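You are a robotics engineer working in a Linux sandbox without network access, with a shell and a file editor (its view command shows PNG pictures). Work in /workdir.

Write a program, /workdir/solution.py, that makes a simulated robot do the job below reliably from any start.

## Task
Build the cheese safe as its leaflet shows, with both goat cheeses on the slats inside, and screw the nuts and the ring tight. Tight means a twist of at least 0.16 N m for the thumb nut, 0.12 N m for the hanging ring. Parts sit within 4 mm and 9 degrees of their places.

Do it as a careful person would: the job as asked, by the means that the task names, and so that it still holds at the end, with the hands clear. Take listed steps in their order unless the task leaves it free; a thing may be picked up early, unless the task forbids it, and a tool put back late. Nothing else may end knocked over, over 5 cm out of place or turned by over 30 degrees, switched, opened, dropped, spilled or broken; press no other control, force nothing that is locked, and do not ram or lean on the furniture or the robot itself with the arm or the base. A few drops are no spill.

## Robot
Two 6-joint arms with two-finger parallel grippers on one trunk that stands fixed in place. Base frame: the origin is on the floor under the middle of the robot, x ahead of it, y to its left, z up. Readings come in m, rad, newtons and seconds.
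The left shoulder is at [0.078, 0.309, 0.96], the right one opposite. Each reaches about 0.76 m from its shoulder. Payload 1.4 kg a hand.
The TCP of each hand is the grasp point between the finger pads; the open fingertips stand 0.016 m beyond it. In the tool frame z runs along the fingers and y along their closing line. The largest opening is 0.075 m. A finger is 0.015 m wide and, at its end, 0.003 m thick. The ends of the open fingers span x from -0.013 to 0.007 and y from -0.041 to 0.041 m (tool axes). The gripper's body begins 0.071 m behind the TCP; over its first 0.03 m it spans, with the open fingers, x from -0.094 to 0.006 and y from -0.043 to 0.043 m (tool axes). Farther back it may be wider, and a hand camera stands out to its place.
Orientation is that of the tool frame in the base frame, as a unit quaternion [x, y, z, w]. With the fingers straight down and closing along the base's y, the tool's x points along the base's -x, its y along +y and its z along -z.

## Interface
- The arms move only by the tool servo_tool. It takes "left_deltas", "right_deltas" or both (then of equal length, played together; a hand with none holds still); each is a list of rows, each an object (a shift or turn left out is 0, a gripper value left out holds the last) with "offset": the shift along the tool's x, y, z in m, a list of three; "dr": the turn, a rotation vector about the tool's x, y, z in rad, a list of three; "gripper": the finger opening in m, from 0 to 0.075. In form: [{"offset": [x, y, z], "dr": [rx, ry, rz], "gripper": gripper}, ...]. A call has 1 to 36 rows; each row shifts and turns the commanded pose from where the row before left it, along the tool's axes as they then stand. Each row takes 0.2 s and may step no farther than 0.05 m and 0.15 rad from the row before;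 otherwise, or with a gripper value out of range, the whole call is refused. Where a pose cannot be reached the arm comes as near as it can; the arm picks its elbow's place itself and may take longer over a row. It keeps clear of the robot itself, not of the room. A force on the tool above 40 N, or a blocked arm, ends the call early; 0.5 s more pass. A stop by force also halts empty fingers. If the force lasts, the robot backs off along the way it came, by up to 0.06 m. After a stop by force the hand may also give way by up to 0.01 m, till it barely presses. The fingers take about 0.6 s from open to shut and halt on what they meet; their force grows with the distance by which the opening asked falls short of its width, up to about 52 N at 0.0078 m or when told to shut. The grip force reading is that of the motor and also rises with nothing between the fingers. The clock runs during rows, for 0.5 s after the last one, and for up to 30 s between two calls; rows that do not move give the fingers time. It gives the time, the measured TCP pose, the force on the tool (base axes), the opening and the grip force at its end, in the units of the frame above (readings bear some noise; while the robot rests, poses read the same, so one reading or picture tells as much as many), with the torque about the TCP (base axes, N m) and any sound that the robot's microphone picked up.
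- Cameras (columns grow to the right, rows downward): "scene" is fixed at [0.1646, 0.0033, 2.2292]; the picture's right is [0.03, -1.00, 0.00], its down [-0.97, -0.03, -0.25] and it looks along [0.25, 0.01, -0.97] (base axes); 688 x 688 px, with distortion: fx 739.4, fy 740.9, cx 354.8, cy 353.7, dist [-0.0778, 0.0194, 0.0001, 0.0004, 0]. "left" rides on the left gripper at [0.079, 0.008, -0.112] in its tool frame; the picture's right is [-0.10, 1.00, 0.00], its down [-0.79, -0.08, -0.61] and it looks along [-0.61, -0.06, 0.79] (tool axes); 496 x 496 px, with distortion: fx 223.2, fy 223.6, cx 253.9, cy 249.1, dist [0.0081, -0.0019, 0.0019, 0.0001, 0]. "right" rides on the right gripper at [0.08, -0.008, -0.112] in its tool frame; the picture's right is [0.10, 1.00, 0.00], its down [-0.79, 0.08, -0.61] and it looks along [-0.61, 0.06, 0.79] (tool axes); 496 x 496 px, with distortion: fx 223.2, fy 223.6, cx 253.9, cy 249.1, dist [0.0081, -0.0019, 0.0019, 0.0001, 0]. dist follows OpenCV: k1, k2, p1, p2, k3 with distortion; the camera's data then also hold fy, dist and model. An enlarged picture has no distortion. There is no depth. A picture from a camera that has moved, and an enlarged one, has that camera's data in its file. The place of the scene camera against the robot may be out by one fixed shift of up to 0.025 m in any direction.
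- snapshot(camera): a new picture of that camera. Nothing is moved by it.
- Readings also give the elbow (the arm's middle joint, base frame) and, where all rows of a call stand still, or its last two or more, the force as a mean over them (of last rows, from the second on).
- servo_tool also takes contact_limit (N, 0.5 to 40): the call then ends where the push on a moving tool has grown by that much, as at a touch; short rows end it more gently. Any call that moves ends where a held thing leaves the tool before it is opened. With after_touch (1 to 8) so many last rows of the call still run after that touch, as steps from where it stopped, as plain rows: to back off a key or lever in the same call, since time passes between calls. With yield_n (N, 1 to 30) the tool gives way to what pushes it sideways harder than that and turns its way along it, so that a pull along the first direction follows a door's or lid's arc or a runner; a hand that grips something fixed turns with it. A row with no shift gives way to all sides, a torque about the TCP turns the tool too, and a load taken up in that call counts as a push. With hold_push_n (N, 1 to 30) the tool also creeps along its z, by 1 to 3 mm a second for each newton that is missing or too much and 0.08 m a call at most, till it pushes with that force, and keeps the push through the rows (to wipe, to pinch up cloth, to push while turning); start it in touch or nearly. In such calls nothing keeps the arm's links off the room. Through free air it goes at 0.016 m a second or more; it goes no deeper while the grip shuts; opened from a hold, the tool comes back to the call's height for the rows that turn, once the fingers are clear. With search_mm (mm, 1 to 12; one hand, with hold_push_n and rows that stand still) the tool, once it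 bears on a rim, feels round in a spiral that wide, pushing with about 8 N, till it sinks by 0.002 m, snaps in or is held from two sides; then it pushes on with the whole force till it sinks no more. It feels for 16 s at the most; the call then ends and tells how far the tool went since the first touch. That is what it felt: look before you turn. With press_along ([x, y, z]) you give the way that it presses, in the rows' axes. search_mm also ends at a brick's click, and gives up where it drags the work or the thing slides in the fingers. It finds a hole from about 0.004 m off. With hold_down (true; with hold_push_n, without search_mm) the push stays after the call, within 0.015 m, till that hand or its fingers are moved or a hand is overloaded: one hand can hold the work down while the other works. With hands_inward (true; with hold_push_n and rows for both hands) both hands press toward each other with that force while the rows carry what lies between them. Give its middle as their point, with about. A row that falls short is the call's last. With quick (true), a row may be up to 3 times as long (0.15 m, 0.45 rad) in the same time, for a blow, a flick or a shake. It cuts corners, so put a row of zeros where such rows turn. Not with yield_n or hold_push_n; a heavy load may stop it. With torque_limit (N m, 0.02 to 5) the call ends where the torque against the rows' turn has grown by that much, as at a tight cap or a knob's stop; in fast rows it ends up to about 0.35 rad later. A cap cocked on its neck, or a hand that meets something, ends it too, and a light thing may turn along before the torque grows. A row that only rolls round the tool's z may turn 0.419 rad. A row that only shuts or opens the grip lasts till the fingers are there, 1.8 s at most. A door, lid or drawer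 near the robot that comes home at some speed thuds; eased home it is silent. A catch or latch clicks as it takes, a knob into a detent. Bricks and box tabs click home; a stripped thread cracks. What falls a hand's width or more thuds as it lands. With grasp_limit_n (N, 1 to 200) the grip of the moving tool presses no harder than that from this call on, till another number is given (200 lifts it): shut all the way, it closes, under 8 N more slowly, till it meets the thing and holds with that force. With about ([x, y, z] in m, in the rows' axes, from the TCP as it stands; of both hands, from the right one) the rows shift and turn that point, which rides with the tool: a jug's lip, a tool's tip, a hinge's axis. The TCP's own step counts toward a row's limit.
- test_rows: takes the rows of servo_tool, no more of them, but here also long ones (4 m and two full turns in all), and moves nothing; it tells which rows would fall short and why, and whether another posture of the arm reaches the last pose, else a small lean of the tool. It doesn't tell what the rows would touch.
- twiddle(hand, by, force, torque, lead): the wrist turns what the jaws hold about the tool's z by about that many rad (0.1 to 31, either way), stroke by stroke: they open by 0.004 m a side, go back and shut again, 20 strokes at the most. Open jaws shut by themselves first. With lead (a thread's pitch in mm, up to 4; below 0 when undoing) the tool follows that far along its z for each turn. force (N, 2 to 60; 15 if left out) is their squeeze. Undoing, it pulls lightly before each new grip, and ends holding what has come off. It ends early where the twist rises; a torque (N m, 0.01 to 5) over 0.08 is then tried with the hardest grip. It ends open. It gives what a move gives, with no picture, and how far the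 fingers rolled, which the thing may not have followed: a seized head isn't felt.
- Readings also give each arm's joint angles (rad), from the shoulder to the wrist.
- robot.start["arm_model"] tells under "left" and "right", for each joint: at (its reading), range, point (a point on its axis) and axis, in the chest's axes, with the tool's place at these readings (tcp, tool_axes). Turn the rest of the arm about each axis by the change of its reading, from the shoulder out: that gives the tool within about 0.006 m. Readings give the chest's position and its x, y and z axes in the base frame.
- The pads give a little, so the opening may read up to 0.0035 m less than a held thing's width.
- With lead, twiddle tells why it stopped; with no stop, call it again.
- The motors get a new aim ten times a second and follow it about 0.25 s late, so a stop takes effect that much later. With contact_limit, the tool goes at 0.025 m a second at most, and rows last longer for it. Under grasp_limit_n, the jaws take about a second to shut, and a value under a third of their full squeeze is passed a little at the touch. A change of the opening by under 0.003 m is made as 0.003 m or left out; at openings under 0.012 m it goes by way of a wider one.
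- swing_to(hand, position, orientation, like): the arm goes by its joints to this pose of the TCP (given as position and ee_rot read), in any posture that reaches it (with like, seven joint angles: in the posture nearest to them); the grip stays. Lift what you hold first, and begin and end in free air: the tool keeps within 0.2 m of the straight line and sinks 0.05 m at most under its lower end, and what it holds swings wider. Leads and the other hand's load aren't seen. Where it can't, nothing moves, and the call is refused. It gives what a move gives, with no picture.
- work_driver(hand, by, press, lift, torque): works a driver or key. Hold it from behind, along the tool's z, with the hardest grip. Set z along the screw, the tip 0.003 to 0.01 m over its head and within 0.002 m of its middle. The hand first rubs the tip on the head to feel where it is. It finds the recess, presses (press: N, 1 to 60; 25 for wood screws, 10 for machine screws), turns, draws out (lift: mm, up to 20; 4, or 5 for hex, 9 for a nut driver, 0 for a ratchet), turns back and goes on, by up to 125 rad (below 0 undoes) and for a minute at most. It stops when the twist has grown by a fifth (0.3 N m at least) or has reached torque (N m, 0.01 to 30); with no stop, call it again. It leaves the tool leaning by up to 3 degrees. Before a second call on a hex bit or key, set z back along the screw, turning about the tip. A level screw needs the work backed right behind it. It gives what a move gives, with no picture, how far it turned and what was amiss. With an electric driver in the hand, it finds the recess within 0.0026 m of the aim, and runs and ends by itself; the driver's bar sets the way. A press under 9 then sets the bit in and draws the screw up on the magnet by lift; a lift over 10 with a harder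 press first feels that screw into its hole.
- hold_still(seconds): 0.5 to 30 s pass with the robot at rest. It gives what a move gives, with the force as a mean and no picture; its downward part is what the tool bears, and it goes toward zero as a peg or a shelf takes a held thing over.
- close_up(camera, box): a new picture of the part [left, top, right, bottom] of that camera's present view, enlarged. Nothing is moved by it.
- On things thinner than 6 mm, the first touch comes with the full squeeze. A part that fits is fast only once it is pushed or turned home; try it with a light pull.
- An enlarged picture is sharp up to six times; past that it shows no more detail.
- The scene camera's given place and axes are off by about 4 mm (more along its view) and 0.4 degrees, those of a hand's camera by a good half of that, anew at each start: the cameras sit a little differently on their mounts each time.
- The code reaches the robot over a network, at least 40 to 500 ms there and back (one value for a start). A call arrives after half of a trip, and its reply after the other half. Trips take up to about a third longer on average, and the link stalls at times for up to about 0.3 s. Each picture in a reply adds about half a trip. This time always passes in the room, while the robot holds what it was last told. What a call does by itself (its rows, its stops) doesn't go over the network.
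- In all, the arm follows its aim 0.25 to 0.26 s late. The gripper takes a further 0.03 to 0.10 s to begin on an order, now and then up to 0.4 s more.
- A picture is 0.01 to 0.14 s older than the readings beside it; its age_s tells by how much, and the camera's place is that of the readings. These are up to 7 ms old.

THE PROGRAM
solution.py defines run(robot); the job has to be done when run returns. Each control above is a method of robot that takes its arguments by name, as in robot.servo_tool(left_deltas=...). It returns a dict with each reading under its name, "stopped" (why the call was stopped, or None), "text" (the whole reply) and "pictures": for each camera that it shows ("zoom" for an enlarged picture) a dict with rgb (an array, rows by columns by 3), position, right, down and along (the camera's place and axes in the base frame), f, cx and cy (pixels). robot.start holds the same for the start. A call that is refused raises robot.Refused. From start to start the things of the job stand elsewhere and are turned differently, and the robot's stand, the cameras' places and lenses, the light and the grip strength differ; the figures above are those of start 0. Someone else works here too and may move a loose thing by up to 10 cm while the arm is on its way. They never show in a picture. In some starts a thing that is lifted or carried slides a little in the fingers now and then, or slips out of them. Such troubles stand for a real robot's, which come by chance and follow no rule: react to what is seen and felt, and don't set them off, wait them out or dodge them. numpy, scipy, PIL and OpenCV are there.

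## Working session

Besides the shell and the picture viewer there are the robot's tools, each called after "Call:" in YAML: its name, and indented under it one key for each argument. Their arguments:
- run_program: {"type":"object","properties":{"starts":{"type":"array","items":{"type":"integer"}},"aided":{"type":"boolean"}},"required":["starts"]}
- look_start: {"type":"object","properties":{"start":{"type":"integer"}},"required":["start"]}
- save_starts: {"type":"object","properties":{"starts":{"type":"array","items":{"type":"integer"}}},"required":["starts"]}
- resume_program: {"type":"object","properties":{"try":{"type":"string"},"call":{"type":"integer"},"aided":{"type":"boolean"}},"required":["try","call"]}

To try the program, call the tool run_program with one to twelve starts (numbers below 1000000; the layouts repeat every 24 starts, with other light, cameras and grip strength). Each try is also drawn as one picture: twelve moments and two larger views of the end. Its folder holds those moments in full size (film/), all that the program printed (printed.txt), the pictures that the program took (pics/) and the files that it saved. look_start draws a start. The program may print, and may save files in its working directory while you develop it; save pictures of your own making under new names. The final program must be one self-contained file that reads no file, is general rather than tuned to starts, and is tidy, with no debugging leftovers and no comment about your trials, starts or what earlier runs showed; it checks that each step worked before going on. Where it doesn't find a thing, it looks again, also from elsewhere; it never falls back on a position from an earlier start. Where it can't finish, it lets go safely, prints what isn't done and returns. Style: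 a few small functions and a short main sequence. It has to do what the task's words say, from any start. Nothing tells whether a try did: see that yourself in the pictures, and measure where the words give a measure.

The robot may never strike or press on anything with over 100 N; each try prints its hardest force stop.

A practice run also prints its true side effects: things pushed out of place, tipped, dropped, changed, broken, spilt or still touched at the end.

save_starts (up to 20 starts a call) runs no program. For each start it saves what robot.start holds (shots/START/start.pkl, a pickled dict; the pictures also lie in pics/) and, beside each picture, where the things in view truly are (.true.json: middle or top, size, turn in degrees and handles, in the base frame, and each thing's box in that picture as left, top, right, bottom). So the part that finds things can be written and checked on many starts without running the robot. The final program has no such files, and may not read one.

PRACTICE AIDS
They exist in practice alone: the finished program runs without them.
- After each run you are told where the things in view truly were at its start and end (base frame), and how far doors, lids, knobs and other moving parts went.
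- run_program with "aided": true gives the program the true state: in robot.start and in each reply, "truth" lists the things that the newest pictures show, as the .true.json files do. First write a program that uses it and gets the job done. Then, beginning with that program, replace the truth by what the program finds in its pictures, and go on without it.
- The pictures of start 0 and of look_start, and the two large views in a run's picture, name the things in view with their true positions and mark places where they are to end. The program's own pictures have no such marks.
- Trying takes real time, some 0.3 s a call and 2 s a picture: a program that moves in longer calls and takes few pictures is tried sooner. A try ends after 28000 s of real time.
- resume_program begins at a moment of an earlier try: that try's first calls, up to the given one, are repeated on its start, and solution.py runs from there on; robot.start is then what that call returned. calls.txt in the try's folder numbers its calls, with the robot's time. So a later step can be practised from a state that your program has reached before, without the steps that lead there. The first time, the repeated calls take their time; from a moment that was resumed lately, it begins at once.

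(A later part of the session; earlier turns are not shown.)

```bash
cd /workdir; cat src/f_ways.py src/g_grips.py src/h_cell.py
```

```text
# ---------------------------------------------------------------- free ways

FAR = 0.03


def table_gaps(shape, poses):
    return (poses[..., 2, :3] @ shape.corners.T).min(-1) + poses[..., 2, 3] - TABLE_Z


def gaps(shape, poses, bodies):
    """For each pose of a shape: how near it comes to the bodies, up to FAR. The robot counts as 15 mm nearer."""
    result, middles, back = np.full(len(poses), FAR), poses[:, :3, :3] @ shape.middle + poses[:, :3, 3], inverse(poses)
    for body in bodies:
        T, extra = body.T, 15 * MM * (body.kind == "robot")
        off = np.abs(carry(inverse(T), middles) - body.shape.middle) - (body.shape.high - body.shape.low) / 2
        near = np.flatnonzero(np.linalg.norm(np.maximum(off, 0), axis=1) < shape.reach + FAR)
        for some in np.array_split(near, len(near) // 100 + 1):
            D = (back[some] @ T).astype(np.float32)
            points = D[:, :3, :3] @ body.shape.skin.T.astype(np.float32) + D[:, :3, 3:]
            room = ((shape.high - shape.low) / 2 + FAR + extra).astype(np.float32)[:, None]
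            which, number = np.nonzero((np.abs(points - shape.middle.astype(np.float32)[:, None]) < room).all(1))
            if len(which):
                np.minimum.at(result, some[which], shape.distance(points[which, :, number]) - extra)
    return result


def clearance(arm, postures, bodies, hand=None):
    """For each posture: how near the arm, its hand and its load come to the bodies and the table."""
    frames = joint_frames(arm.shoulder, postures)
    movers = [(hand or arm.hand.shape, frames[6]), (LINKS[1], frames[2]), (LINKS[2], frames[3])]
    if arm.held and not hand:
        movers.append((arm.held.shape, frames[6] @ arm.held.local))
    return np.min([np.minimum(gaps(shape, poses, bodies), table_gaps(shape, poses)) for shape, poses in movers], 0)


def is_free(cell, arm, first, last, ends, margin):
    """Whether the arm gets from one posture to another by this margin; near the route's ends it may pass more closely."""
    postures = np.linspace(first, last, int(np.abs(last - first).max() / 0.035) + 3)
    places = arm.tool(postures)[:, :3, 3]
    need = np.min([np.minimum(margin, min(gap - MM, margin / 4) + 4 * margin * np.linalg.norm(places - end, axis=1)) for end, gap in ends], 0)
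    if arm.held and places[:, 0].min() < min(cell.edge + 0.03, *(end[0] - MM for end, _ in ends)):
        return False
    return all((clearance(arm, postures[k::3], cell.obstacles(arm)) >= need[k::3]).all() for k in range(3))


def way_points(cell, arm, first, last):
    """Postures over both ends of a route, and others that lie more or less between them."""
    lifted = np.array([shifted(arm.tool(q), rise * EZ + back * unit((arm.shoulder - arm.tool(q)[:3, 3]) * (1, 1, 0)))
                       for q in (first, last) for rise, back in ((0.03, 0), (0.06, 0.01), (0.11, 0), (0.11, 0.06), (0.17, 0.1), (0.03, 0.08))])
    blends = first + RANDOM.uniform(0, 1, (60, 1)) * (last - first)
    noise = RANDOM.normal(size=(60, 3)) * (0.25, 0.35, 0.25) - (0, 0.35, 0)
    blends[:, :4] += np.c_[noise, -noise[:, 1:].sum(1)]
    postures = np.clip(np.r_[arm.posture(lifted), blends], JOINT_LOW + 0.05, JOINT_HIGH - 0.05)
    return postures[clearance(arm, postures, cell.obstacles(arm)) > np.where(np.arange(len(postures)) < len(lifted), 0.002, 0.02)]


def cheapest_path(costs, sources, ends):
    """The cheapest chain of nodes from one of the sources to one of the ends."""
    totals, before, _ = dijkstra(np.where(np.isfinite(costs), costs + 1e-9, 0), indices=sources, return_predecessors=True, min_only=True)
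    path = [min(ends, key=totals.__getitem__)]
    while before[path[0]] >= 0:
        path.insert(0, before[path[0]])
    return path if len(path) > 1 else None


def route(cell, arm, goal, margin=0.02):
    """Postures that lead to the goal clear of everything, or None."""
    nodes = np.array([arm.q, goal])
    ends = list(zip(arm.tool(nodes)[:, :3, 3], clearance(arm, nodes, cell.obstacles(arm))))
    if ends[1][1] < 0:
        return None
    if is_free(cell, arm, *nodes, ends, margin):
        return [goal]
    nodes = np.r_[nodes, way_points(cell, arm, *nodes)]
    places, checked = arm.tool(nodes)[:, :3, 3], set()
    costs = np.abs(nodes - nodes[:, None]).max(-1) + 4 * np.linalg.norm(places - places[:, None], axis=-1) + 0.15
    costs[0, 1] = np.inf
    while len(checked) < 250 and (path := cheapest_path(costs, [0], [1])):
        for a, b in zip(path, path[1:]):
            if (a, b) not in checked and not is_free(cell, arm, nodes[a], nodes[b], ends, margin):
                costs[a, b] = np.inf
            checked.add((a, b))
            if costs[a, b] == np.inf:
                break
        else:
            return nodes[path[1:]]
    return route(cell, arm, goal, margin / 2) if margin > 0.006 else None


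def viewpoint(cell, arm, points, distance, across=None, shun=(), lowest=0.0):
    """A posture from which the arm's camera sees these points; across names a line of sight to differ from."""
    postures = np.r_[[arm.q], RANDOM.uniform(JOINT_LOW + 0.15, JOINT_HIGH - 0.15, (30000, 6)) * (0.6, 1, 1, 1, 0.8, 0.8)]
    tools = arm.tool(postures)
    cameras = tools @ arm.camera.local
    sight = points.mean(0) - cameras[:, :3, 3]
    x, y, z = np.einsum("ni,nij->jn", unit(sight), cameras[:, :3, :3])
    cost = np.abs(np.linalg.norm(sight, axis=1) - distance) / 0.08 + 0.3 * np.abs(postures - arm.q).max(1)
    cost += np.where((z > 0) & (np.hypot(x * 0.7, y + 0.35) < 0.25) & (tools[:, 2, 3] > TABLE_Z + lowest), 0, np.inf)
    if across is None:
        cost += 2 * unit(sight)[:, 2]
    else:
        cost += 3 * (unit(sight * (1, 1, 0)) @ unit(across * (1, 1, 0))) ** 2 + 3 * np.abs(unit(sight)[:, 2] + 0.35)
    cost[0] -= 0.7
    best = np.argsort(cost)[:min(80, np.isfinite(cost).sum())]
    bodies = cell.obstacles(arm)
    best = best[clearance(arm, postures[best], bodies + list(shun)) > FAR - MM] if len(best) else best
    for number in best[:40]:
        origin = cameras[number, :3, 3]
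        depth = cast(bodies, origin, unit(points - origin))[0]
        cost[number] += 8 * (depth < np.linalg.norm(points - origin, axis=1) - 0.02).mean()
    return postures[min(best[:40], key=cost.__getitem__)] if len(best) else None


# ---------------------------------------------------------------- grips, and chains of them

def yaws(count, span=2 * np.pi):
    return np.array([turn(k * span / count * EZ) for k in range(count)])


def flipped(turns, axis, height):
    return np.r_[turns, turns @ turn(np.pi * unit(axis), height * MM * EZ)]


# The turns that leave each part as it is.
SAME = dict(slat=yaws(2), cheese=flipped(yaws(24), EX, 15.7), post=flipped(yaws(1), EX + EY, 50), panel=flipped(yaws(2), EX, 49.5),
            roof=yaws(4), nut=yaws(24), ring=yaws(2))
# Where each part is pinched: x and z of the spot, closing line, width, how far past the TCP the spot lies (mm), and a cost.
PINCHES = dict(
    slat=[(x, z, EY, 12, 11, abs(x) / 40 + (z - 9) / 5) for x in (-22, 0, 22) for z in (9, 11, 12.5)],
    cheese=[(0, z, EY, 56, 5, (z - 17) / 10) for z in (17, 22)],
    post=[(0, z, side * EY, 26, 9, cost) for z, cost in ((3, 1.5), (12, 0), (26, 0), (50, 0.5), (74, 0), (88, 0), (97, 1.5)) for side in SIGNS],
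    panel=[(x, 91, EY, 6, 7, abs(x) / 80) for x in (-42, -20, 0, 20, 42)],
    roof=[(0, z, R[:3, 1], 36, 9, (z - 23) / 10) for z in (23, 25.5) for R in yaws(6, np.pi / 2)],
    nut=[(0, z, EY, 24, 11.5, (z - 9.5) / 4) for z in (9.5, 11, 12.5)],
    ring=[(0, z, axis, 26, 11, 0.3) for z in (5, 7.5) for axis in (EX, EY)] + [(0, 30, EX, 35.5, depth, 0.5) for depth in (8, 13)]
    + [(0, 42, EY, 6, 5, 0)])
HOVER = 0.04


@functools.cache
def grips(kind):
    """The tool poses, in the part's frame, that hold it without the hand touching it elsewhere."""
    found = []
    for x, z, axis, width, depth, cost in PINCHES[kind]:
        upright = pose(vec(x, 0, z) * MM, np.array([np.cross(EZ, axis), axis, -EZ]).T)
        tools = np.array([upright @ turn(angle * EY) @ pose(-depth * MM * EZ) for angle in np.arange(0, 360, 7.5) * DEG])
        clear = gaps(hand_shape(round(width) + 6), tools, [Body(kind, np.eye(4))]) > 1.5 * MM
        found += [(tool, width * MM, cost) for tool in tools[clear]]
    return SimpleNamespace(**dict(zip(("tools", "widths", "costs"), map(np.array, zip(*found)))))


def tightness(room, scale):
    return np.where(room > 0.15 * scale, 3 * np.exp(-np.maximum(room, 0) / scale), np.inf)


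class Spot:
    """A pose at which a part is taken or left, with the cost of each grip there, by arm and equal turn."""

    def __init__(self, cell, part, T, rise=HOVER, after=None, turns=None):
        self.cell, self.part, self.T, self.rise, self.after, self.checked = cell, part, T, rise, after or self, False
        self.tools = (T @ (SAME[part.kind] if turns is None else turns))[:, None] @ grips(part.kind).tools
        self.postures = np.array([arm.posture(self.tools) for arm in cell.arms])
        self.lifted = np.array([arm.posture(shifted(self.tools, rise * EZ)) for arm in cell.arms])
        self.costs = grips(part.kind).costs / 2 + tightness(np.minimum(leeway(self.postures), leeway(self.lifted)), 0.1)
        self.costs += 0.5 * (1 + self.tools[..., 2, 2])
        self.rough = self.costs + tightness(table_gaps(hand_shape(40), self.tools), 4 * MM)

    @property
    def cost(self):
        return (self.costs if self.checked else self.rough).min(1)

    def check(self):
        """Adds what it costs to pass close by the other things."""
        if self.checked:
            return
        widths, others = grips(self.part.kind).widths, [body for body in self.cell.things if body is not self.part] + [self.cell.chest]
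        self.costs[~np.isfinite(self.rough)], self.checked = np.inf, True
        for (number, arm), width in itertools.product(enumerate(self.cell.arms), np.unique(widths)):
            some = np.isfinite(self.costs[number]) & (widths == width)
            if some.any():
                hand = hand_shape(round(width / MM) + 12)
                room = np.minimum(*(clearance(arm, postures[number][some], others, hand) for postures in (self.postures, self.lifted)))
                self.costs[number][some] += tightness(room, 4 * MM)


def free_places(cell, part, count=10):
    """Places on the table with room for the part, spread out, and outside the ground that is kept free."""
    grid = np.array([(x, y, TABLE_Z) for x in np.arange(cell.edge + 0.05, 0.62, 0.02) for y in np.arange(-0.54, 0.55, 0.02) if x > 0.24])
    taken = np.vstack([carry(body.T, body.shape.skin[::3]) for body in cell.things + cell.kept_free if body is not part])
    room = cKDTree(taken[:, :2]).query(grid[:, :2])[0] - np.linalg.norm(part.shape.high[:2] - part.shape.low[:2]) / 2
    merit = np.where(room > 0.022, np.minimum(room, 0.07) - 0.12 * grid[:, 0] - 0.03 * np.abs(grid[:, 1]), -np.inf)
    places = []
    while len(places) < count and merit.max() > -np.inf:
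        places.append(grid[merit.argmax()])
        merit[np.linalg.norm(grid - places[-1], axis=1) < 0.075] = -np.inf
    return places


def rest_spots(cell, part):
    """Where a part may be set down to be taken anew. A ring that is let go at a slant settles upright."""
    spots, count = [], dict(post=12, ring=8, slat=6, roof=3).get(part.kind, 1)
    for place, yaw in itertools.product(free_places(cell, part), np.arange(count) * (2 * np.pi / count) * (1.02 if count < 8 else 1)):
        frame = flat(*place[:2], yaw)
        spots += [Spot(cell, part, frame @ resting(part.kind))] if part.kind != "panel" else []
        if part.kind == "ring":
            upright = spots[-1]
            spots += [Spot(cell, part, frame @ resting("ring", slant * DEG * EX), after=upright) for slant in (-18, -25)]
            spots += [Spot(cell, part, frame @ LOOKS["ring"][1][0][0])]
    return spots


def cheapest_chain(sources, rests, goals, direct=True):
    """The cheapest chain of spots from a source to a goal, with one grip from each to the next."""
    spots, first, last = sources + rests + goals, len(sources), len(sources) + len(rests)
    arrive, leave = (np.array([spot.cost.ravel() for spot in some]) for some in (spots, [spot.after for spot in spots]))
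    costs = np.array([(row + arrive).min(1) + 3 for row in leave])
    while True:
        costs[:, :first] = costs[last:] = np.inf
        costs[:first, last:] += 0 if direct else np.inf
        path = cheapest_path(costs, range(first), range(last, len(spots)))
        unchecked = [k for k in path or () if not (spots[k].checked and spots[k].after.checked) and (direct or k < last)]
        if not unchecked:
            return ([spots[k] for k in path], costs[path[:-1], path[1:]].sum()) if path else (None, np.inf)
        for k in unchecked:
            spots[k].check()
            spots[k].after.check()
            arrive[k], leave[k] = spots[k].cost.ravel(), spots[k].after.cost.ravel()
            costs[k], costs[:, k] = (leave[k] + arrive).min(1) + 3, (leave + arrive[k]).min(1) + 3


def first_leg(cell, parts, ends, direct=True):
    """The next carry that brings one of the parts nearer to one of the end spots, or there if one grip does."""
    sources = [Spot(cell, part, part.T) for part in parts]
    chain, cost = cheapest_chain(sources, [], ends) if direct else (None, np.inf)
    if cost > 9.5:
        chain, cost = cheapest_chain(sources, rest_spots(cell, parts[0]), ends, direct)
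    if chain is None:
        return None
    source, target = chain[:2]
    number, grip = np.unravel_index((source.cost + target.cost).argmin(), source.cost.shape)
    here, there = (spot.tools[spot.costs[number, :, grip].argmin(), grip] for spot in (source, target))
    hold = inverse(source.T) @ here
    trace("leg", source.part.kind, cell.arms[number].name, len(chain) - 1, round(cost, 1), "pitch", *(round(np.arccos(min(1, -T[2, 2])) / DEG) for T in (here, there)))
    return SimpleNamespace(part=source.part, arm=cell.arms[number], hold=hold, width=grips(source.part.kind).widths[grip],
                           target=there @ inverse(hold), goal=ends.index(target) if target in ends else None, cost=cost, length=len(chain) - 1)


# ---------------------------------------------------------------- the robot at its table

STOCK = dict(leaflet=1, roof=1, base=1, rack=1, post=4, cheese=2, slat=4, nut=4, ring=1)


class Cell:
    """The robot, the things that it knows of, and the plain moves and looks."""

    def __init__(self, robot):
        self.robot, self.belief, self.things, self.kept_free = robot, Belief(), [], []
        self.arms = [Arm(robot, name, self.belief) for name in ("left", "right")]
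        self.scene = self.belief.add(Camera(robot, "scene"), spread(15, 0.35))
        self.chest, self.floor = Body("robot", np.eye(4), shape=CHEST), Body("room", flat(0, 0), shape=FLOOR)
        self.stock = [self.belief.add(Body(kind, np.eye(4)), spread(1, 1)) for kind, count in STOCK.items() for _ in range(count)]
        self.base = next(body for body in self.stock if body.kind == "base")

    @property
    def edge(self):
        return self.floor.p[0]

    def other(self, arm):
        return self.arms[arm is self.arms[0]]

    def bodies(self):
        return self.things + [self.chest, self.floor] + [body for arm in self.arms for body in arm.bodies]

    def obstacles(self, arm):
        return [body for body in self.things if body is not arm.held] + [self.chest] + self.other(arm).bodies

    def loose(self, kind):
        return [body for body in self.things if body.kind == kind and body.seat is None]

    def unpack_rack(self):
        """From now on the panels count as things of their own."""
        rack, = self.loose("rack")
        rack.shape = EMPTY_RACK
        for y, z in RACK_SLOTS:
            panel = self.belief.add(Body("panel", pose(vec(0, y, z) * MM), rack), spread((1.5, 0.7, 0.2), (0.7, 0.2, 0.3)))
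            self.belief.attach(panel, None)
            self.things.append(panel)
            self.stock.append(panel)

    def send(self, rows, **options):
        """Plays rows, given by arm, and tells why they were stopped."""
        count = max(map(len, rows.values()))
        for first in range(0, count, 36):
            deltas = {arm.name + "_deltas": (own + [{}] * (count - len(own)))[first:first + 36] for arm, own in rows.items()}
            reply = self.robot.servo_tool(**deltas, **options)
            for arm in self.arms:
                arm.read(reply)
            trace("sent", rows, reply)
            if reply["stopped"]:
                break
        for arm in rows:
            lag = difference(arm.aim, arm.reading)
            arm.aim = arm.reading if reply["stopped"] else nudged(arm.aim, 0.3 * np.clip(lag, -spread(2, 0.5), spread(2, 0.5)))
            if arm.held:
                self.belief.loosen(arm.held, spread(0.3, 0.3))
        return reply["stopped"]

    def move(self, arm, postures, speed=1.0, gap=None):
        """Takes the arm through postures in free air; the fingers go to gap on the way."""
        if leeway(np.array(postures)).min() < -0.08:
            raise Failed(f"the {arm.name} arm does not reach that far")
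        rows = arm.rows(postures, speed) + [{}, {}]
        if gap is not None:
            rows[0]["gripper"] = gap
        stopped = self.send({arm: rows})
        if arm.held and arm.gap < 0.5 * arm.width - MM:
            raise Failed(f"the {arm.held.kind} has slipped out")
        if stopped:
            raise Failed(f"the {arm.name} arm was stopped: {stopped}")

    def slide(self, arm, tool, speed=0.5, gap=None):
        self.move(arm, arm.line(tool), speed, gap)

    def travel(self, arm, goal, gap=None):
        """Goes to a posture by a free way; the other arm gives way if it has to."""
        arm.hand.shape = arm.hand.shape if gap is None else hand_shape(round(gap / MM))
        way = route(self, arm, goal)
        if way is None and not self.other(arm).parked:
            self.park(self.other(arm))
            way = route(self, arm, goal)
        if way is None:
            raise Failed(f"no free way for the {arm.name} arm")
        if np.abs(np.array(way) - arm.q).max() > 0.01 or gap is not None:
            self.move(arm, way, 0.8 if arm.held else 1.0, gap)

    def park(self, arm):
        way = None if arm.parked else route(self, arm, arm.park)
        if way is not None:
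            self.move(arm, way)

    def make_room(self, arm, tools):
        """Sends the other arm away if it is near the hand at any of these poses."""
        if clearance(arm, arm.posture(np.array(tools)), self.other(arm).bodies, hand_shape(75)).min() < FAR - MM:
            self.park(self.other(arm))

    def jostle(self, *bodies):
        """Allows for what carrying or touching may have done to these bodies."""
        for body in bodies:
            self.belief.loosen(body, on_table(1.5, 0.5) * (1, 1, 0, 0, 0, 1) if body is self.base else spread(1.2, 1.2))

    def refit(self, views, subjects, together):
        """Corrects what is believed by these pictures, and gives the merit of each subject that they show."""
        belief, bodies, step = self.belief, self.bodies(), np.zeros(len(self.belief.P))
        for group in [subjects] if together else [[body] for body in subjects]:
            if stray(belief, views[0], group[0]) > 10 * MM:
                rough = rough_step(belief, views[0], group, bodies)
                belief.nudge(rough)
                step += rough
        belief.nudge(-step)
        pairs = fit(belief, views, [body for body in self.things if body.kind != "leaflet"], bodies, first_step=step)
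        scores = {body: merit(pairs, views, body, bodies) for body in subjects}
        trace("look", self, views, subjects, list(scores.values()), False)
        return {body: score for body, score in scores.items() if score is not None}

    def settle(self, views, subjects, together=False):
        """Tells whether the subjects are about where they are believed to be, and learns from the pictures if so.
        Where one fits worse than it did, it is tried whether it has shifted, on the table or between the fingers."""
        belief, before = self.belief, self.belief.state()
        trace("before", self, views, subjects)
        start, scores = before, self.refit(views, subjects, together)
        for body in [body for body in scores if scores[body] < body.merit - 0.12 and not together]:
            best = belief.state()
            belief.restore(start)
            if body.parent in self.arms:
                belief.loosen(body, spread((7, 0.5, 7), (1.5, 7, 1.5)), body.parent.T[:3, :3])
            else:
                belief.loosen(body, on_table(8, 4) if body.seat is None else spread(3, 3))
            loosened, trial = belief.state(), self.refit(views, subjects, together)
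            if trial.get(body, 0) > max(scores.get(body, 0) + 0.06, 1.15):
                start, scores = loosened, trial
                trace("shifted", body.kind)
            else:
                belief.restore(best)
        if (np.median if together else min)(list(scores.values()) or [not together]) < 0.9:
            belief.restore(before)
            return False
        for body, score in scores.items():
            body.merit = score
        return True

    def expect(self, cameras, subjects, points=None):
        """Takes a close picture of the subjects with each camera; they have to be about where they are believed to be."""
        points = np.vstack([carry(body.T, body.shape.corners) for body in subjects]) if points is None else points
        for _ in range(2):
            views = [camera.zoom(points, 0.17 if camera is self.scene else 0.45) for camera in cameras]
            if self.settle(views, subjects):
                if subjects[0].kind == "post" and any([read_grooves(self.belief, view, subjects[0], self.bodies()) for view in views]):
                    raise Failed("the post's grooves face another way")
                return
        raise Failed(f"the {subjects[0].kind} is not where it should be")
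```

```bash
cd /workdir; cat src/i_survey.py src/j_carry.py src/k_base.py
```

```text
# ---------------------------------------------------------------- taking stock

TABLE_CORNERS = np.array([(x, y, TABLE_Z) for x in (0.15, 1.0) for y in (-0.7, 0.65)])


def missing(cell):
    return [body for body in cell.stock if body not in cell.things]


def look_round(cell, arm, spot):
    """A wide look at a spot of the table with a hand's camera: it tells the arm's errors and shows hidden parts."""
    posture = viewpoint(cell, arm, spot + 0.08 * np.array(CORNERS) + 0.1 * EZ, 0.3, lowest=0.22)
    if posture is None:
        return
    cell.travel(arm, posture)
    view, bodies = arm.camera.zoom(spot, 1.0), cell.bodies()
    if arm.camera.white is None:
        arm.camera.white = table_white(view, bodies)
    subjects = [body for body in cell.things if in_view(view, body) and body.kind != "leaflet"]
    if subjects and cell.settle([view], subjects, together=True):
        for post in cell.loose("post"):
            read_grooves(cell.belief, view, post, bodies)
        find(cell, view, missing(cell))


def search(cell, wanted):
    """Looks for missing things with the hands' cameras: where they last were, then all over the table."""
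    spots = [body.p * (1, 1, 0) for body in wanted if body.p.any()] + [vec(x, y, 0) for y in (0.12, -0.12, 0.42, -0.42) for x in (0.38, 0.62)]
    for spot in spots:
        if any(body not in cell.things for body in wanted):
            look_round(cell, cell.arms[int(spot[1] < 0)], spot + TABLE_Z * EZ)
    for arm in cell.arms:
        cell.park(arm)


def take_stock(cell):
    """With the arms out of the way, checks that each thing is in its place and finds those that are not."""
    for arm in cell.arms:
        cell.park(arm)
    for body in [cell.base] + [body for body in cell.things if body.kind in PINCHES and body.seat is None and body.parent is None]:
        if not cell.settle([cell.scene.zoom(carry(body.T, body.shape.corners), 0.17)], [body]):
            cell.things.remove(body)
            trace("gone", body.kind, body.p * 1e3)
    find(cell, cell.scene.zoom(TABLE_CORNERS), missing(cell))
    if missing(cell):
        search(cell, missing(cell))


def first_survey(cell):
    for arm in cell.arms:
        cell.park(arm)
    view = cell.scene.zoom(TABLE_CORNERS)
    cell.scene.white = table_white(view, cell.bodies())
    cell.floor.local = flat(table_edge(view, cell.bodies()), 0)
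    find(cell, view, missing(cell))
    if cell.base not in cell.things:
        raise Failed("the base was not found")
    for arm in cell.arms:
        for ahead, aside in ((0.0, 0.1), (-0.1, 0.35), (-0.05, -0.05)):
            look_round(cell, arm, vec(cell.base.p[0] + ahead, aside * arm.side, TABLE_Z))
        cell.park(arm)
    cell.floor.local = flat(table_edge(view, cell.bodies()), 0)
    cell.unpack_rack()


# ---------------------------------------------------------------- taking, carrying and fitting parts

SEATS = dict(
    slat=[pose((0, y, 26.3 * MM)) for y in NOTCHES],
    cheese=[pose(vec(0, side * 33.4, 38.3) * MM) for side in SIGNS],
    post=[pose((corner * 78.1 + 20 * EZ) * MM, rotation((k + 2) * np.pi / 2 * EZ)) for k, corner in enumerate(CORNERS)],
    panel=[turn(k * np.pi / 2 * EZ) @ pose(vec(0, 78.1, 20) * MM) for k in range(4)],
    roof=[pose(120 * MM * EZ)],
    nut=[pose((corner * 78.1 + 132 * EZ) * MM) for corner in CORNERS],
    ring=[pose(149 * MM * EZ)])
# How far over its seat a part first meets what guides it, and how well it has to be lined up there.
ENTRY = dict(slat=0.004, cheese=0.0, post=0.12, panel=0.1, roof=0.02, nut=0.008, ring=0.008)
# How far over its seat a part is brought before it is lined up.
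ABOVE = dict(slat=0.022, cheese=0.02, post=0.14, panel=0.145, roof=0.04, nut=0.025, ring=0.025)
LEEWAY = dict(slat=spread((2.5, 1.2, 2.5), (3, 1.5, 0.8)), cheese=spread(2, 3), post=spread((1.3, 1.3, 2.5), (0.8, 0.8, 1.5)),
              panel=spread((1.3, 1, 2.5), (0.8, 0.6, 0.6)), roof=spread((1.3, 1.3, 2.5), (0.8, 0.8, 0.5)),
              nut=spread((0.6, 0.6, 1.5), (1.5, 1.5, 30)), ring=spread((0.6, 0.6, 1.5), (1.5, 1.5, 10)))
# The stretches of the way down (mm over the seat), and whether the part has to find an opening in them.
STRETCHES = dict(slat=[(8, -1, True)], cheese=[(5, 0, False)], post=[(124, 113, True), (113, 14, False), (14, 4, True), (4, -1, False)],
                 panel=[(104, 94, True), (94, 50, False), (50, -1, False)], roof=[(24, 13, True), (13, -1, False)])
SQUEEZE = dict(cheese=4)


def line_up(cell, arm, wanted, look, leeway, tries=3):
    """Looks and corrects till the tool, or the part that it holds, is at the pose wanted."""
    for _ in range(tries):
        look()
        mover = arm.held or arm
        error = difference(mover.T, wanted())
        trace("line up", error / spread(1, 1))
        if (np.abs(error) < leeway).all():
            return True
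        cell.slide(arm, wanted() @ inverse(mover.T) @ arm.T)
    return False


def shut(cell, arm, width, force):
    cell.send({arm: [dict(gripper=0.0), {}]}, grasp_limit_n=force)
    return width - 5 * MM < arm.gap < width + 3 * MM


def take(cell, leg):
    arm, part = leg.arm, leg.part
    hover = max(HOVER, carry(part.T, part.shape.corners)[:, 2].max() + 0.025 - (part.T @ leg.hold)[2, 3])
    cell.make_room(arm, [part.T @ leg.hold])
    cell.travel(arm, arm.posture(shifted(part.T @ leg.hold, hover * EZ)), min(leg.width + 15 * MM, 0.075))
    look = functools.partial(cell.expect, [arm.camera], [part])
    line_up(cell, arm, lambda: shifted(part.T @ leg.hold, hover * EZ), look, spread((5, 4, 8), 4))
    cell.slide(arm, part.T @ leg.hold)
    line_up(cell, arm, lambda: part.T @ leg.hold, look, spread(1.5, 2), 2)
    off = difference(part.T @ leg.hold, arm.T) * (1, 0, 1, 0, 1, 0)
    if not shut(cell, arm, leg.width, SQUEEZE.get(part.kind, 200)):
        raise Failed(f"the fingers missed the {part.kind}")
    cell.belief.put(part, arm.T @ inverse(nudged(leg.hold, off)), arm, spread((2, 0.4, 2), (0.7, 1.5, 0.7)), arm.T[:3, :3])
    arm.held, arm.width, part.merit = part, leg.width, 2.0
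    cell.slide(arm, shifted(arm.T, HOVER * EZ))


def draw_back(cell, arm, height):
    """Takes the hand straight up; where the arm is too short for that, at a slant or with a turn."""
    asides, best = [unit(way * (1, 1, 0)) for way in (-arm.T[:3, 2], arm.shoulder - arm.p)], (-np.inf, None)
    for lean, aside, twist in itertools.product((0, 0.4, 0.9), asides, (0, 0.25, -0.25)):
        goal = shifted(turn(twist * EZ, arm.p) @ arm.T, height * (EZ + lean * aside))
        way = arm.line(goal, spacing=0.006)
        room = clearance(arm, way, cell.obstacles(arm)).min() if lean or twist else FAR
        worth = min(leeway(way).min(), 0) + 50 * min(room - MM, 0)
        best = max(best, (worth, goal), key=lambda choice: choice[0])
    cell.slide(arm, best[1])


def let_go(cell, arm):
    """Opens the fingers a little and draws them up and away."""
    part, arm.held = arm.held, None
    cell.belief.attach(part, None)
    cell.send({arm: [dict(gripper=min(arm.gap + 12 * MM, 0.075))]})
    draw_back(cell, arm, max(0.03, carry(part.T, part.shape.corners)[:, 2].max() + 0.03 - arm.p[2]))


def set_down(cell, arm, target):
    part = arm.held
    cell.make_room(arm, [target @ inverse(part.local)])
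    cell.travel(arm, arm.posture(shifted(target, 0.03 * EZ) @ inverse(part.local)))
    cell.jostle(part)
    cell.expect([arm.camera, cell.scene], [part])
    cell.slide(arm, shifted(target, -1.5 * MM * EZ) @ inverse(part.local), 0.3)
    let_go(cell, arm)
    upright = part.kind == "ring" and tilt_of(target) < 0.6
    cell.belief.put(part, flat(*part.p[:2], yaw_of(part.T)) if upright else part.T, None, on_table(3, 10) if upright else spread((2, 2, 1), (1, 1, 3)))
    part.merit = 2.0
    cell.expect([arm.camera], [part])


def watch(cell, arm, target):
    """Brings the other hand's camera to a side view of a seat. Gives the cameras to look with, and the points to frame."""
    part, other = arm.held, cell.other(arm)
    points = np.r_[carry(part.T, part.shape.corners), carry(shifted(target, ENTRY[part.kind] / 2 * EZ), part.shape.corners)]
    below = Body("robot", target @ inverse(part.local), shape=arm.hand.shape)
    posture = viewpoint(cell, other, points[::max(len(points) // 40, 1)], 0.27, part.p - arm.camera.p, [below])
    if posture is None:
        return [arm.camera, cell.scene]
    cell.travel(other, posture)
    return [arm.camera, other.camera]


def offer(cell, arm, seat):
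    """Carries the held part over its seat. Gives its pose at a height over the seat, and a way to look at it."""
    part, entry = arm.held, ENTRY[arm.held.kind]

    def over(rise):
        return shifted(cell.base.T @ seat, rise * EZ)

    def look():
        cell.expect(cameras, [part, cell.base], np.r_[carry(part.T, part.shape.corners), carry(over(entry - 0.04), part.shape.corners)])

    cell.make_room(arm, [over(rise) @ inverse(part.local) for rise in (0, entry)])
    cell.travel(arm, arm.posture(over(ABOVE[part.kind]) @ inverse(part.local)))
    cell.jostle(part)
    part.merit = 2.0
    cameras = watch(cell, arm, over(0)) if entry else [arm.camera, cell.scene]
    line_up(cell, arm, lambda: over(ABOVE[part.kind]), look, spread(6, 3), 2)
    return over, look


def circling(first, last, radius):
    """Poses that sink from one to the other and circle a little meanwhile, so that a part slips off a rim."""
    shares = np.linspace(0, 1, 15)[1:]
    swings = radius * np.sin(np.pi * shares ** 1.5)[:, None] * np.c_[np.cos(14 * shares), np.sin(14 * shares), np.sin(9 * shares)]
    return [shifted(between(first, last, min(2.5 * share, 1)), swing * (1, 1, 0)) @ turn(5 * swing * EZ) for share, swing in zip(shares, swings)]


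def lower(cell, arm, over, look, high, low, guided):
    """One stretch of the way down. Where the part catches on a rim, it is lifted and lined up again."""
    part = arm.held
    for attempt in range(5):
        if attempt or high > ENTRY[part.kind]:
            cell.slide(arm, over(high) @ inverse(part.local))
            line_up(cell, arm, lambda: over(high), look, LEEWAY[part.kind], 3)
        if guided or attempt:
            cell.move(arm, arm.posture(np.array(circling(part.T, over(low), (1.2 + 0.4 * attempt) * MM)) @ inverse(part.local)))
        else:
            cell.slide(arm, over(low) @ inverse(part.local), 0.25)
        cell.jostle(part, cell.base)
        look()
        short = part.p[2] - over(max(low, 0))[2, 3]
        trace("lowered", part.kind, low, difference(over(low), part.T) / spread(1, 1), arm.force)
        if short < (1.5 * MM if part.kind == "slat" else 3 * MM if low <= 0 or arm.force[2] > 4 else 5 * MM):
            return
    raise Failed(f"the {part.kind} does not go in")


def insert(cell, arm, seat):
    """Lowers the held part into its seat."""
    over, look = offer(cell, arm, seat)
    for high, low, guided in STRETCHES[arm.held.kind]:
        lower(cell, arm, over, look, high * MM, low * MM, guided)


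def note_seated(cell, part, seat, number):
    """Checks that a part stayed in its seat; from now on it rides with the base."""
    cell.belief.put(part, cell.base.T @ seat, cell.base, spread((1.5, 1.5, 0.7), (0.7, 0.7, 2)))
    part.seat = number


def open_seats(cell, kind):
    """The free seats of a kind that come next: the far ones first."""
    taken = [body.seat for body in cell.things if body.kind == kind]
    ahead = {k: (cell.base.T @ seat)[0, 3] for k, seat in enumerate(SEATS[kind]) if k not in taken}
    return [k for k in ahead if ahead[k] > max(ahead.values()) - 0.04]


def seat_spot(cell, part, T):
    """The spot at a seat. On a thread, grips count for more the farther they can turn."""
    if part.kind not in KNURL:
        return Spot(cell, part, T, ABOVE[part.kind])
    spot = Spot(cell, part, T, ABOVE[part.kind], turns=yaws(HEADINGS))
    spot.check()
    room = turning_room(cell, part, T)[1]
    spot.costs += 4 * np.exp(-room / 1.2) + np.where(room < 0.5, np.inf, 0)
    return spot


def advance(cell, kind):
    """One carry that brings a part of this kind to its seat, or to a better place to take it from."""
    numbers = open_seats(cell, kind)
    leg = first_leg(cell, cell.loose(kind), [seat_spot(cell, cell.loose(kind)[0], cell.base.T @ SEATS[kind][k]) for k in numbers])
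    if leg is None:
        raise Failed(f"no way to take a {kind}")
    seat = inverse(cell.base.T) @ leg.target
    take(cell, leg)
    if leg.goal is None:
        return set_down(cell, leg.arm, leg.target)
    insert(cell, leg.arm, seat)
    let_go(cell, leg.arm)
    note_seated(cell, leg.part, seat, numbers[leg.goal])
    cell.expect([leg.arm.camera], [leg.part, cell.base], carry(leg.part.T, leg.part.shape.corners * 1.3))
    trace("seated", kind, difference(seat, leg.part.local) / spread(1, 1))


# ---------------------------------------------------------------- bringing the base within reach

def work_place(cell):
    """The arms reach over the safe only when it stands near the table's edge."""
    return flat(min(max(cell.edge + 0.112, 0.41), cell.base.p[0]), cell.base.p[1])


def in_the_way(cell, goal):
    poses = np.array([between(cell.base.T, goal, share) for share in np.linspace(0, 1, 12)])
    return [body for kind in PINCHES if kind != "panel" for body in cell.loose(kind) if gaps(cell.base.shape, poses[1:], [body]).min() < 0.008]


def put_aside(cell, parts, base):
    """Moves one of these parts to a free place from which it can later be fitted."""
    for part in parts:
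        leg = first_leg(cell, [part], [Spot(cell, part, base @ seat, ABOVE[part.kind]) for seat in SEATS[part.kind]], direct=False)
        if leg:
            take(cell, leg)
            return set_down(cell, leg.arm, leg.target)
    raise Failed(f"no way to take the {parts[0].kind}")


def rod_holds(cell, goal):
    """For each arm, a hold on the near rod on its side that lasts all the way to the goal."""
    choices = []
    for arm in cell.arms:
        rod = max(CORNERS, key=lambda corner: cell.base.T[:3, :3] @ corner @ (-1, arm.side, 0)) * 78.1 * MM + 0.112 * EZ
        tools = np.array([heading_pose(carry(cell.base.T, rod), -arm.side * heading * DEG, pitch * DEG) @ pose(-6 * MM * EZ)
                          for heading in range(25, 80, 8) for pitch in range(0, 60, 6)])
        holds = inverse(cell.base.T) @ tools
        ways = arm.posture(np.array([shifted(tools, HOVER * EZ), tools, goal @ holds]))
        cost = tightness(leeway(ways).min(0), 0.15) + 0.5 * (1 + tools[:, 2, 2])
        for postures in ways[1:]:
            cost += tightness(clearance(arm, postures, [body for body in cell.things if body is not cell.base] + [cell.chest], hand_shape(25)), 6 * MM)
        if not np.isfinite(cost.min()):
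            raise Failed("no way to take hold of the base")
        choices.append(holds[cost.argmin()])
    return choices


def drag_base(cell, goal):
    """Slides the base along the table by its two near rods."""
    base, holds = cell.base, dict(zip(cell.arms, rod_holds(cell, goal)))
    for arm, hold in holds.items():
        look = functools.partial(cell.expect, [arm.camera], [base])
        cell.travel(arm, arm.posture(shifted(base.T @ hold, HOVER * EZ)), 0.025)
        line_up(cell, arm, lambda: shifted(base.T @ hold, HOVER * EZ), look, spread(3, 4))
        cell.slide(arm, base.T @ hold)
        line_up(cell, arm, lambda: base.T @ hold, look, spread(1.2, 3), 2)
    cell.send({arm: [dict(gripper=0.0), {}] for arm in holds}, grasp_limit_n=200)
    if min(arm.gap for arm in holds) < 2 * MM:
        raise Failed("the fingers missed a rod")
    start, count = base.T, int(np.abs(difference(base.T, goal) / spread(12, 3)).max()) + 1
    ways = {arm: [between(start, goal, k / count) @ inverse(start) @ arm.T for k in range(1, count + 1)] for arm in holds}
    stopped = cell.send({arm: arm.rows(arm.posture(np.array(way))) for arm, way in ways.items()})
    cell.belief.put(base, cell.arms[0].T @ inverse(holds[cell.arms[0]]) if stopped else goal, None, on_table(5, 2))
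    cell.send({arm: [dict(gripper=0.022)] for arm in holds})
    cell.expect([arm.camera for arm in holds] + [cell.scene], [base])
    for arm in holds:
        cell.slide(arm, shifted(arm.T, 0.05 * EZ))


def bring_base(cell):
    goal = work_place(cell)
    cell.kept_free = [Body("room", shifted(goal, 0.1 * EX), shape=KEPT_FREE)]
    if np.abs(difference(cell.base.T, goal) / spread(25, 10)).max() > 1:
        while parts := in_the_way(cell, goal):
            put_aside(cell, parts, goal)
        drag_base(cell, goal)
```

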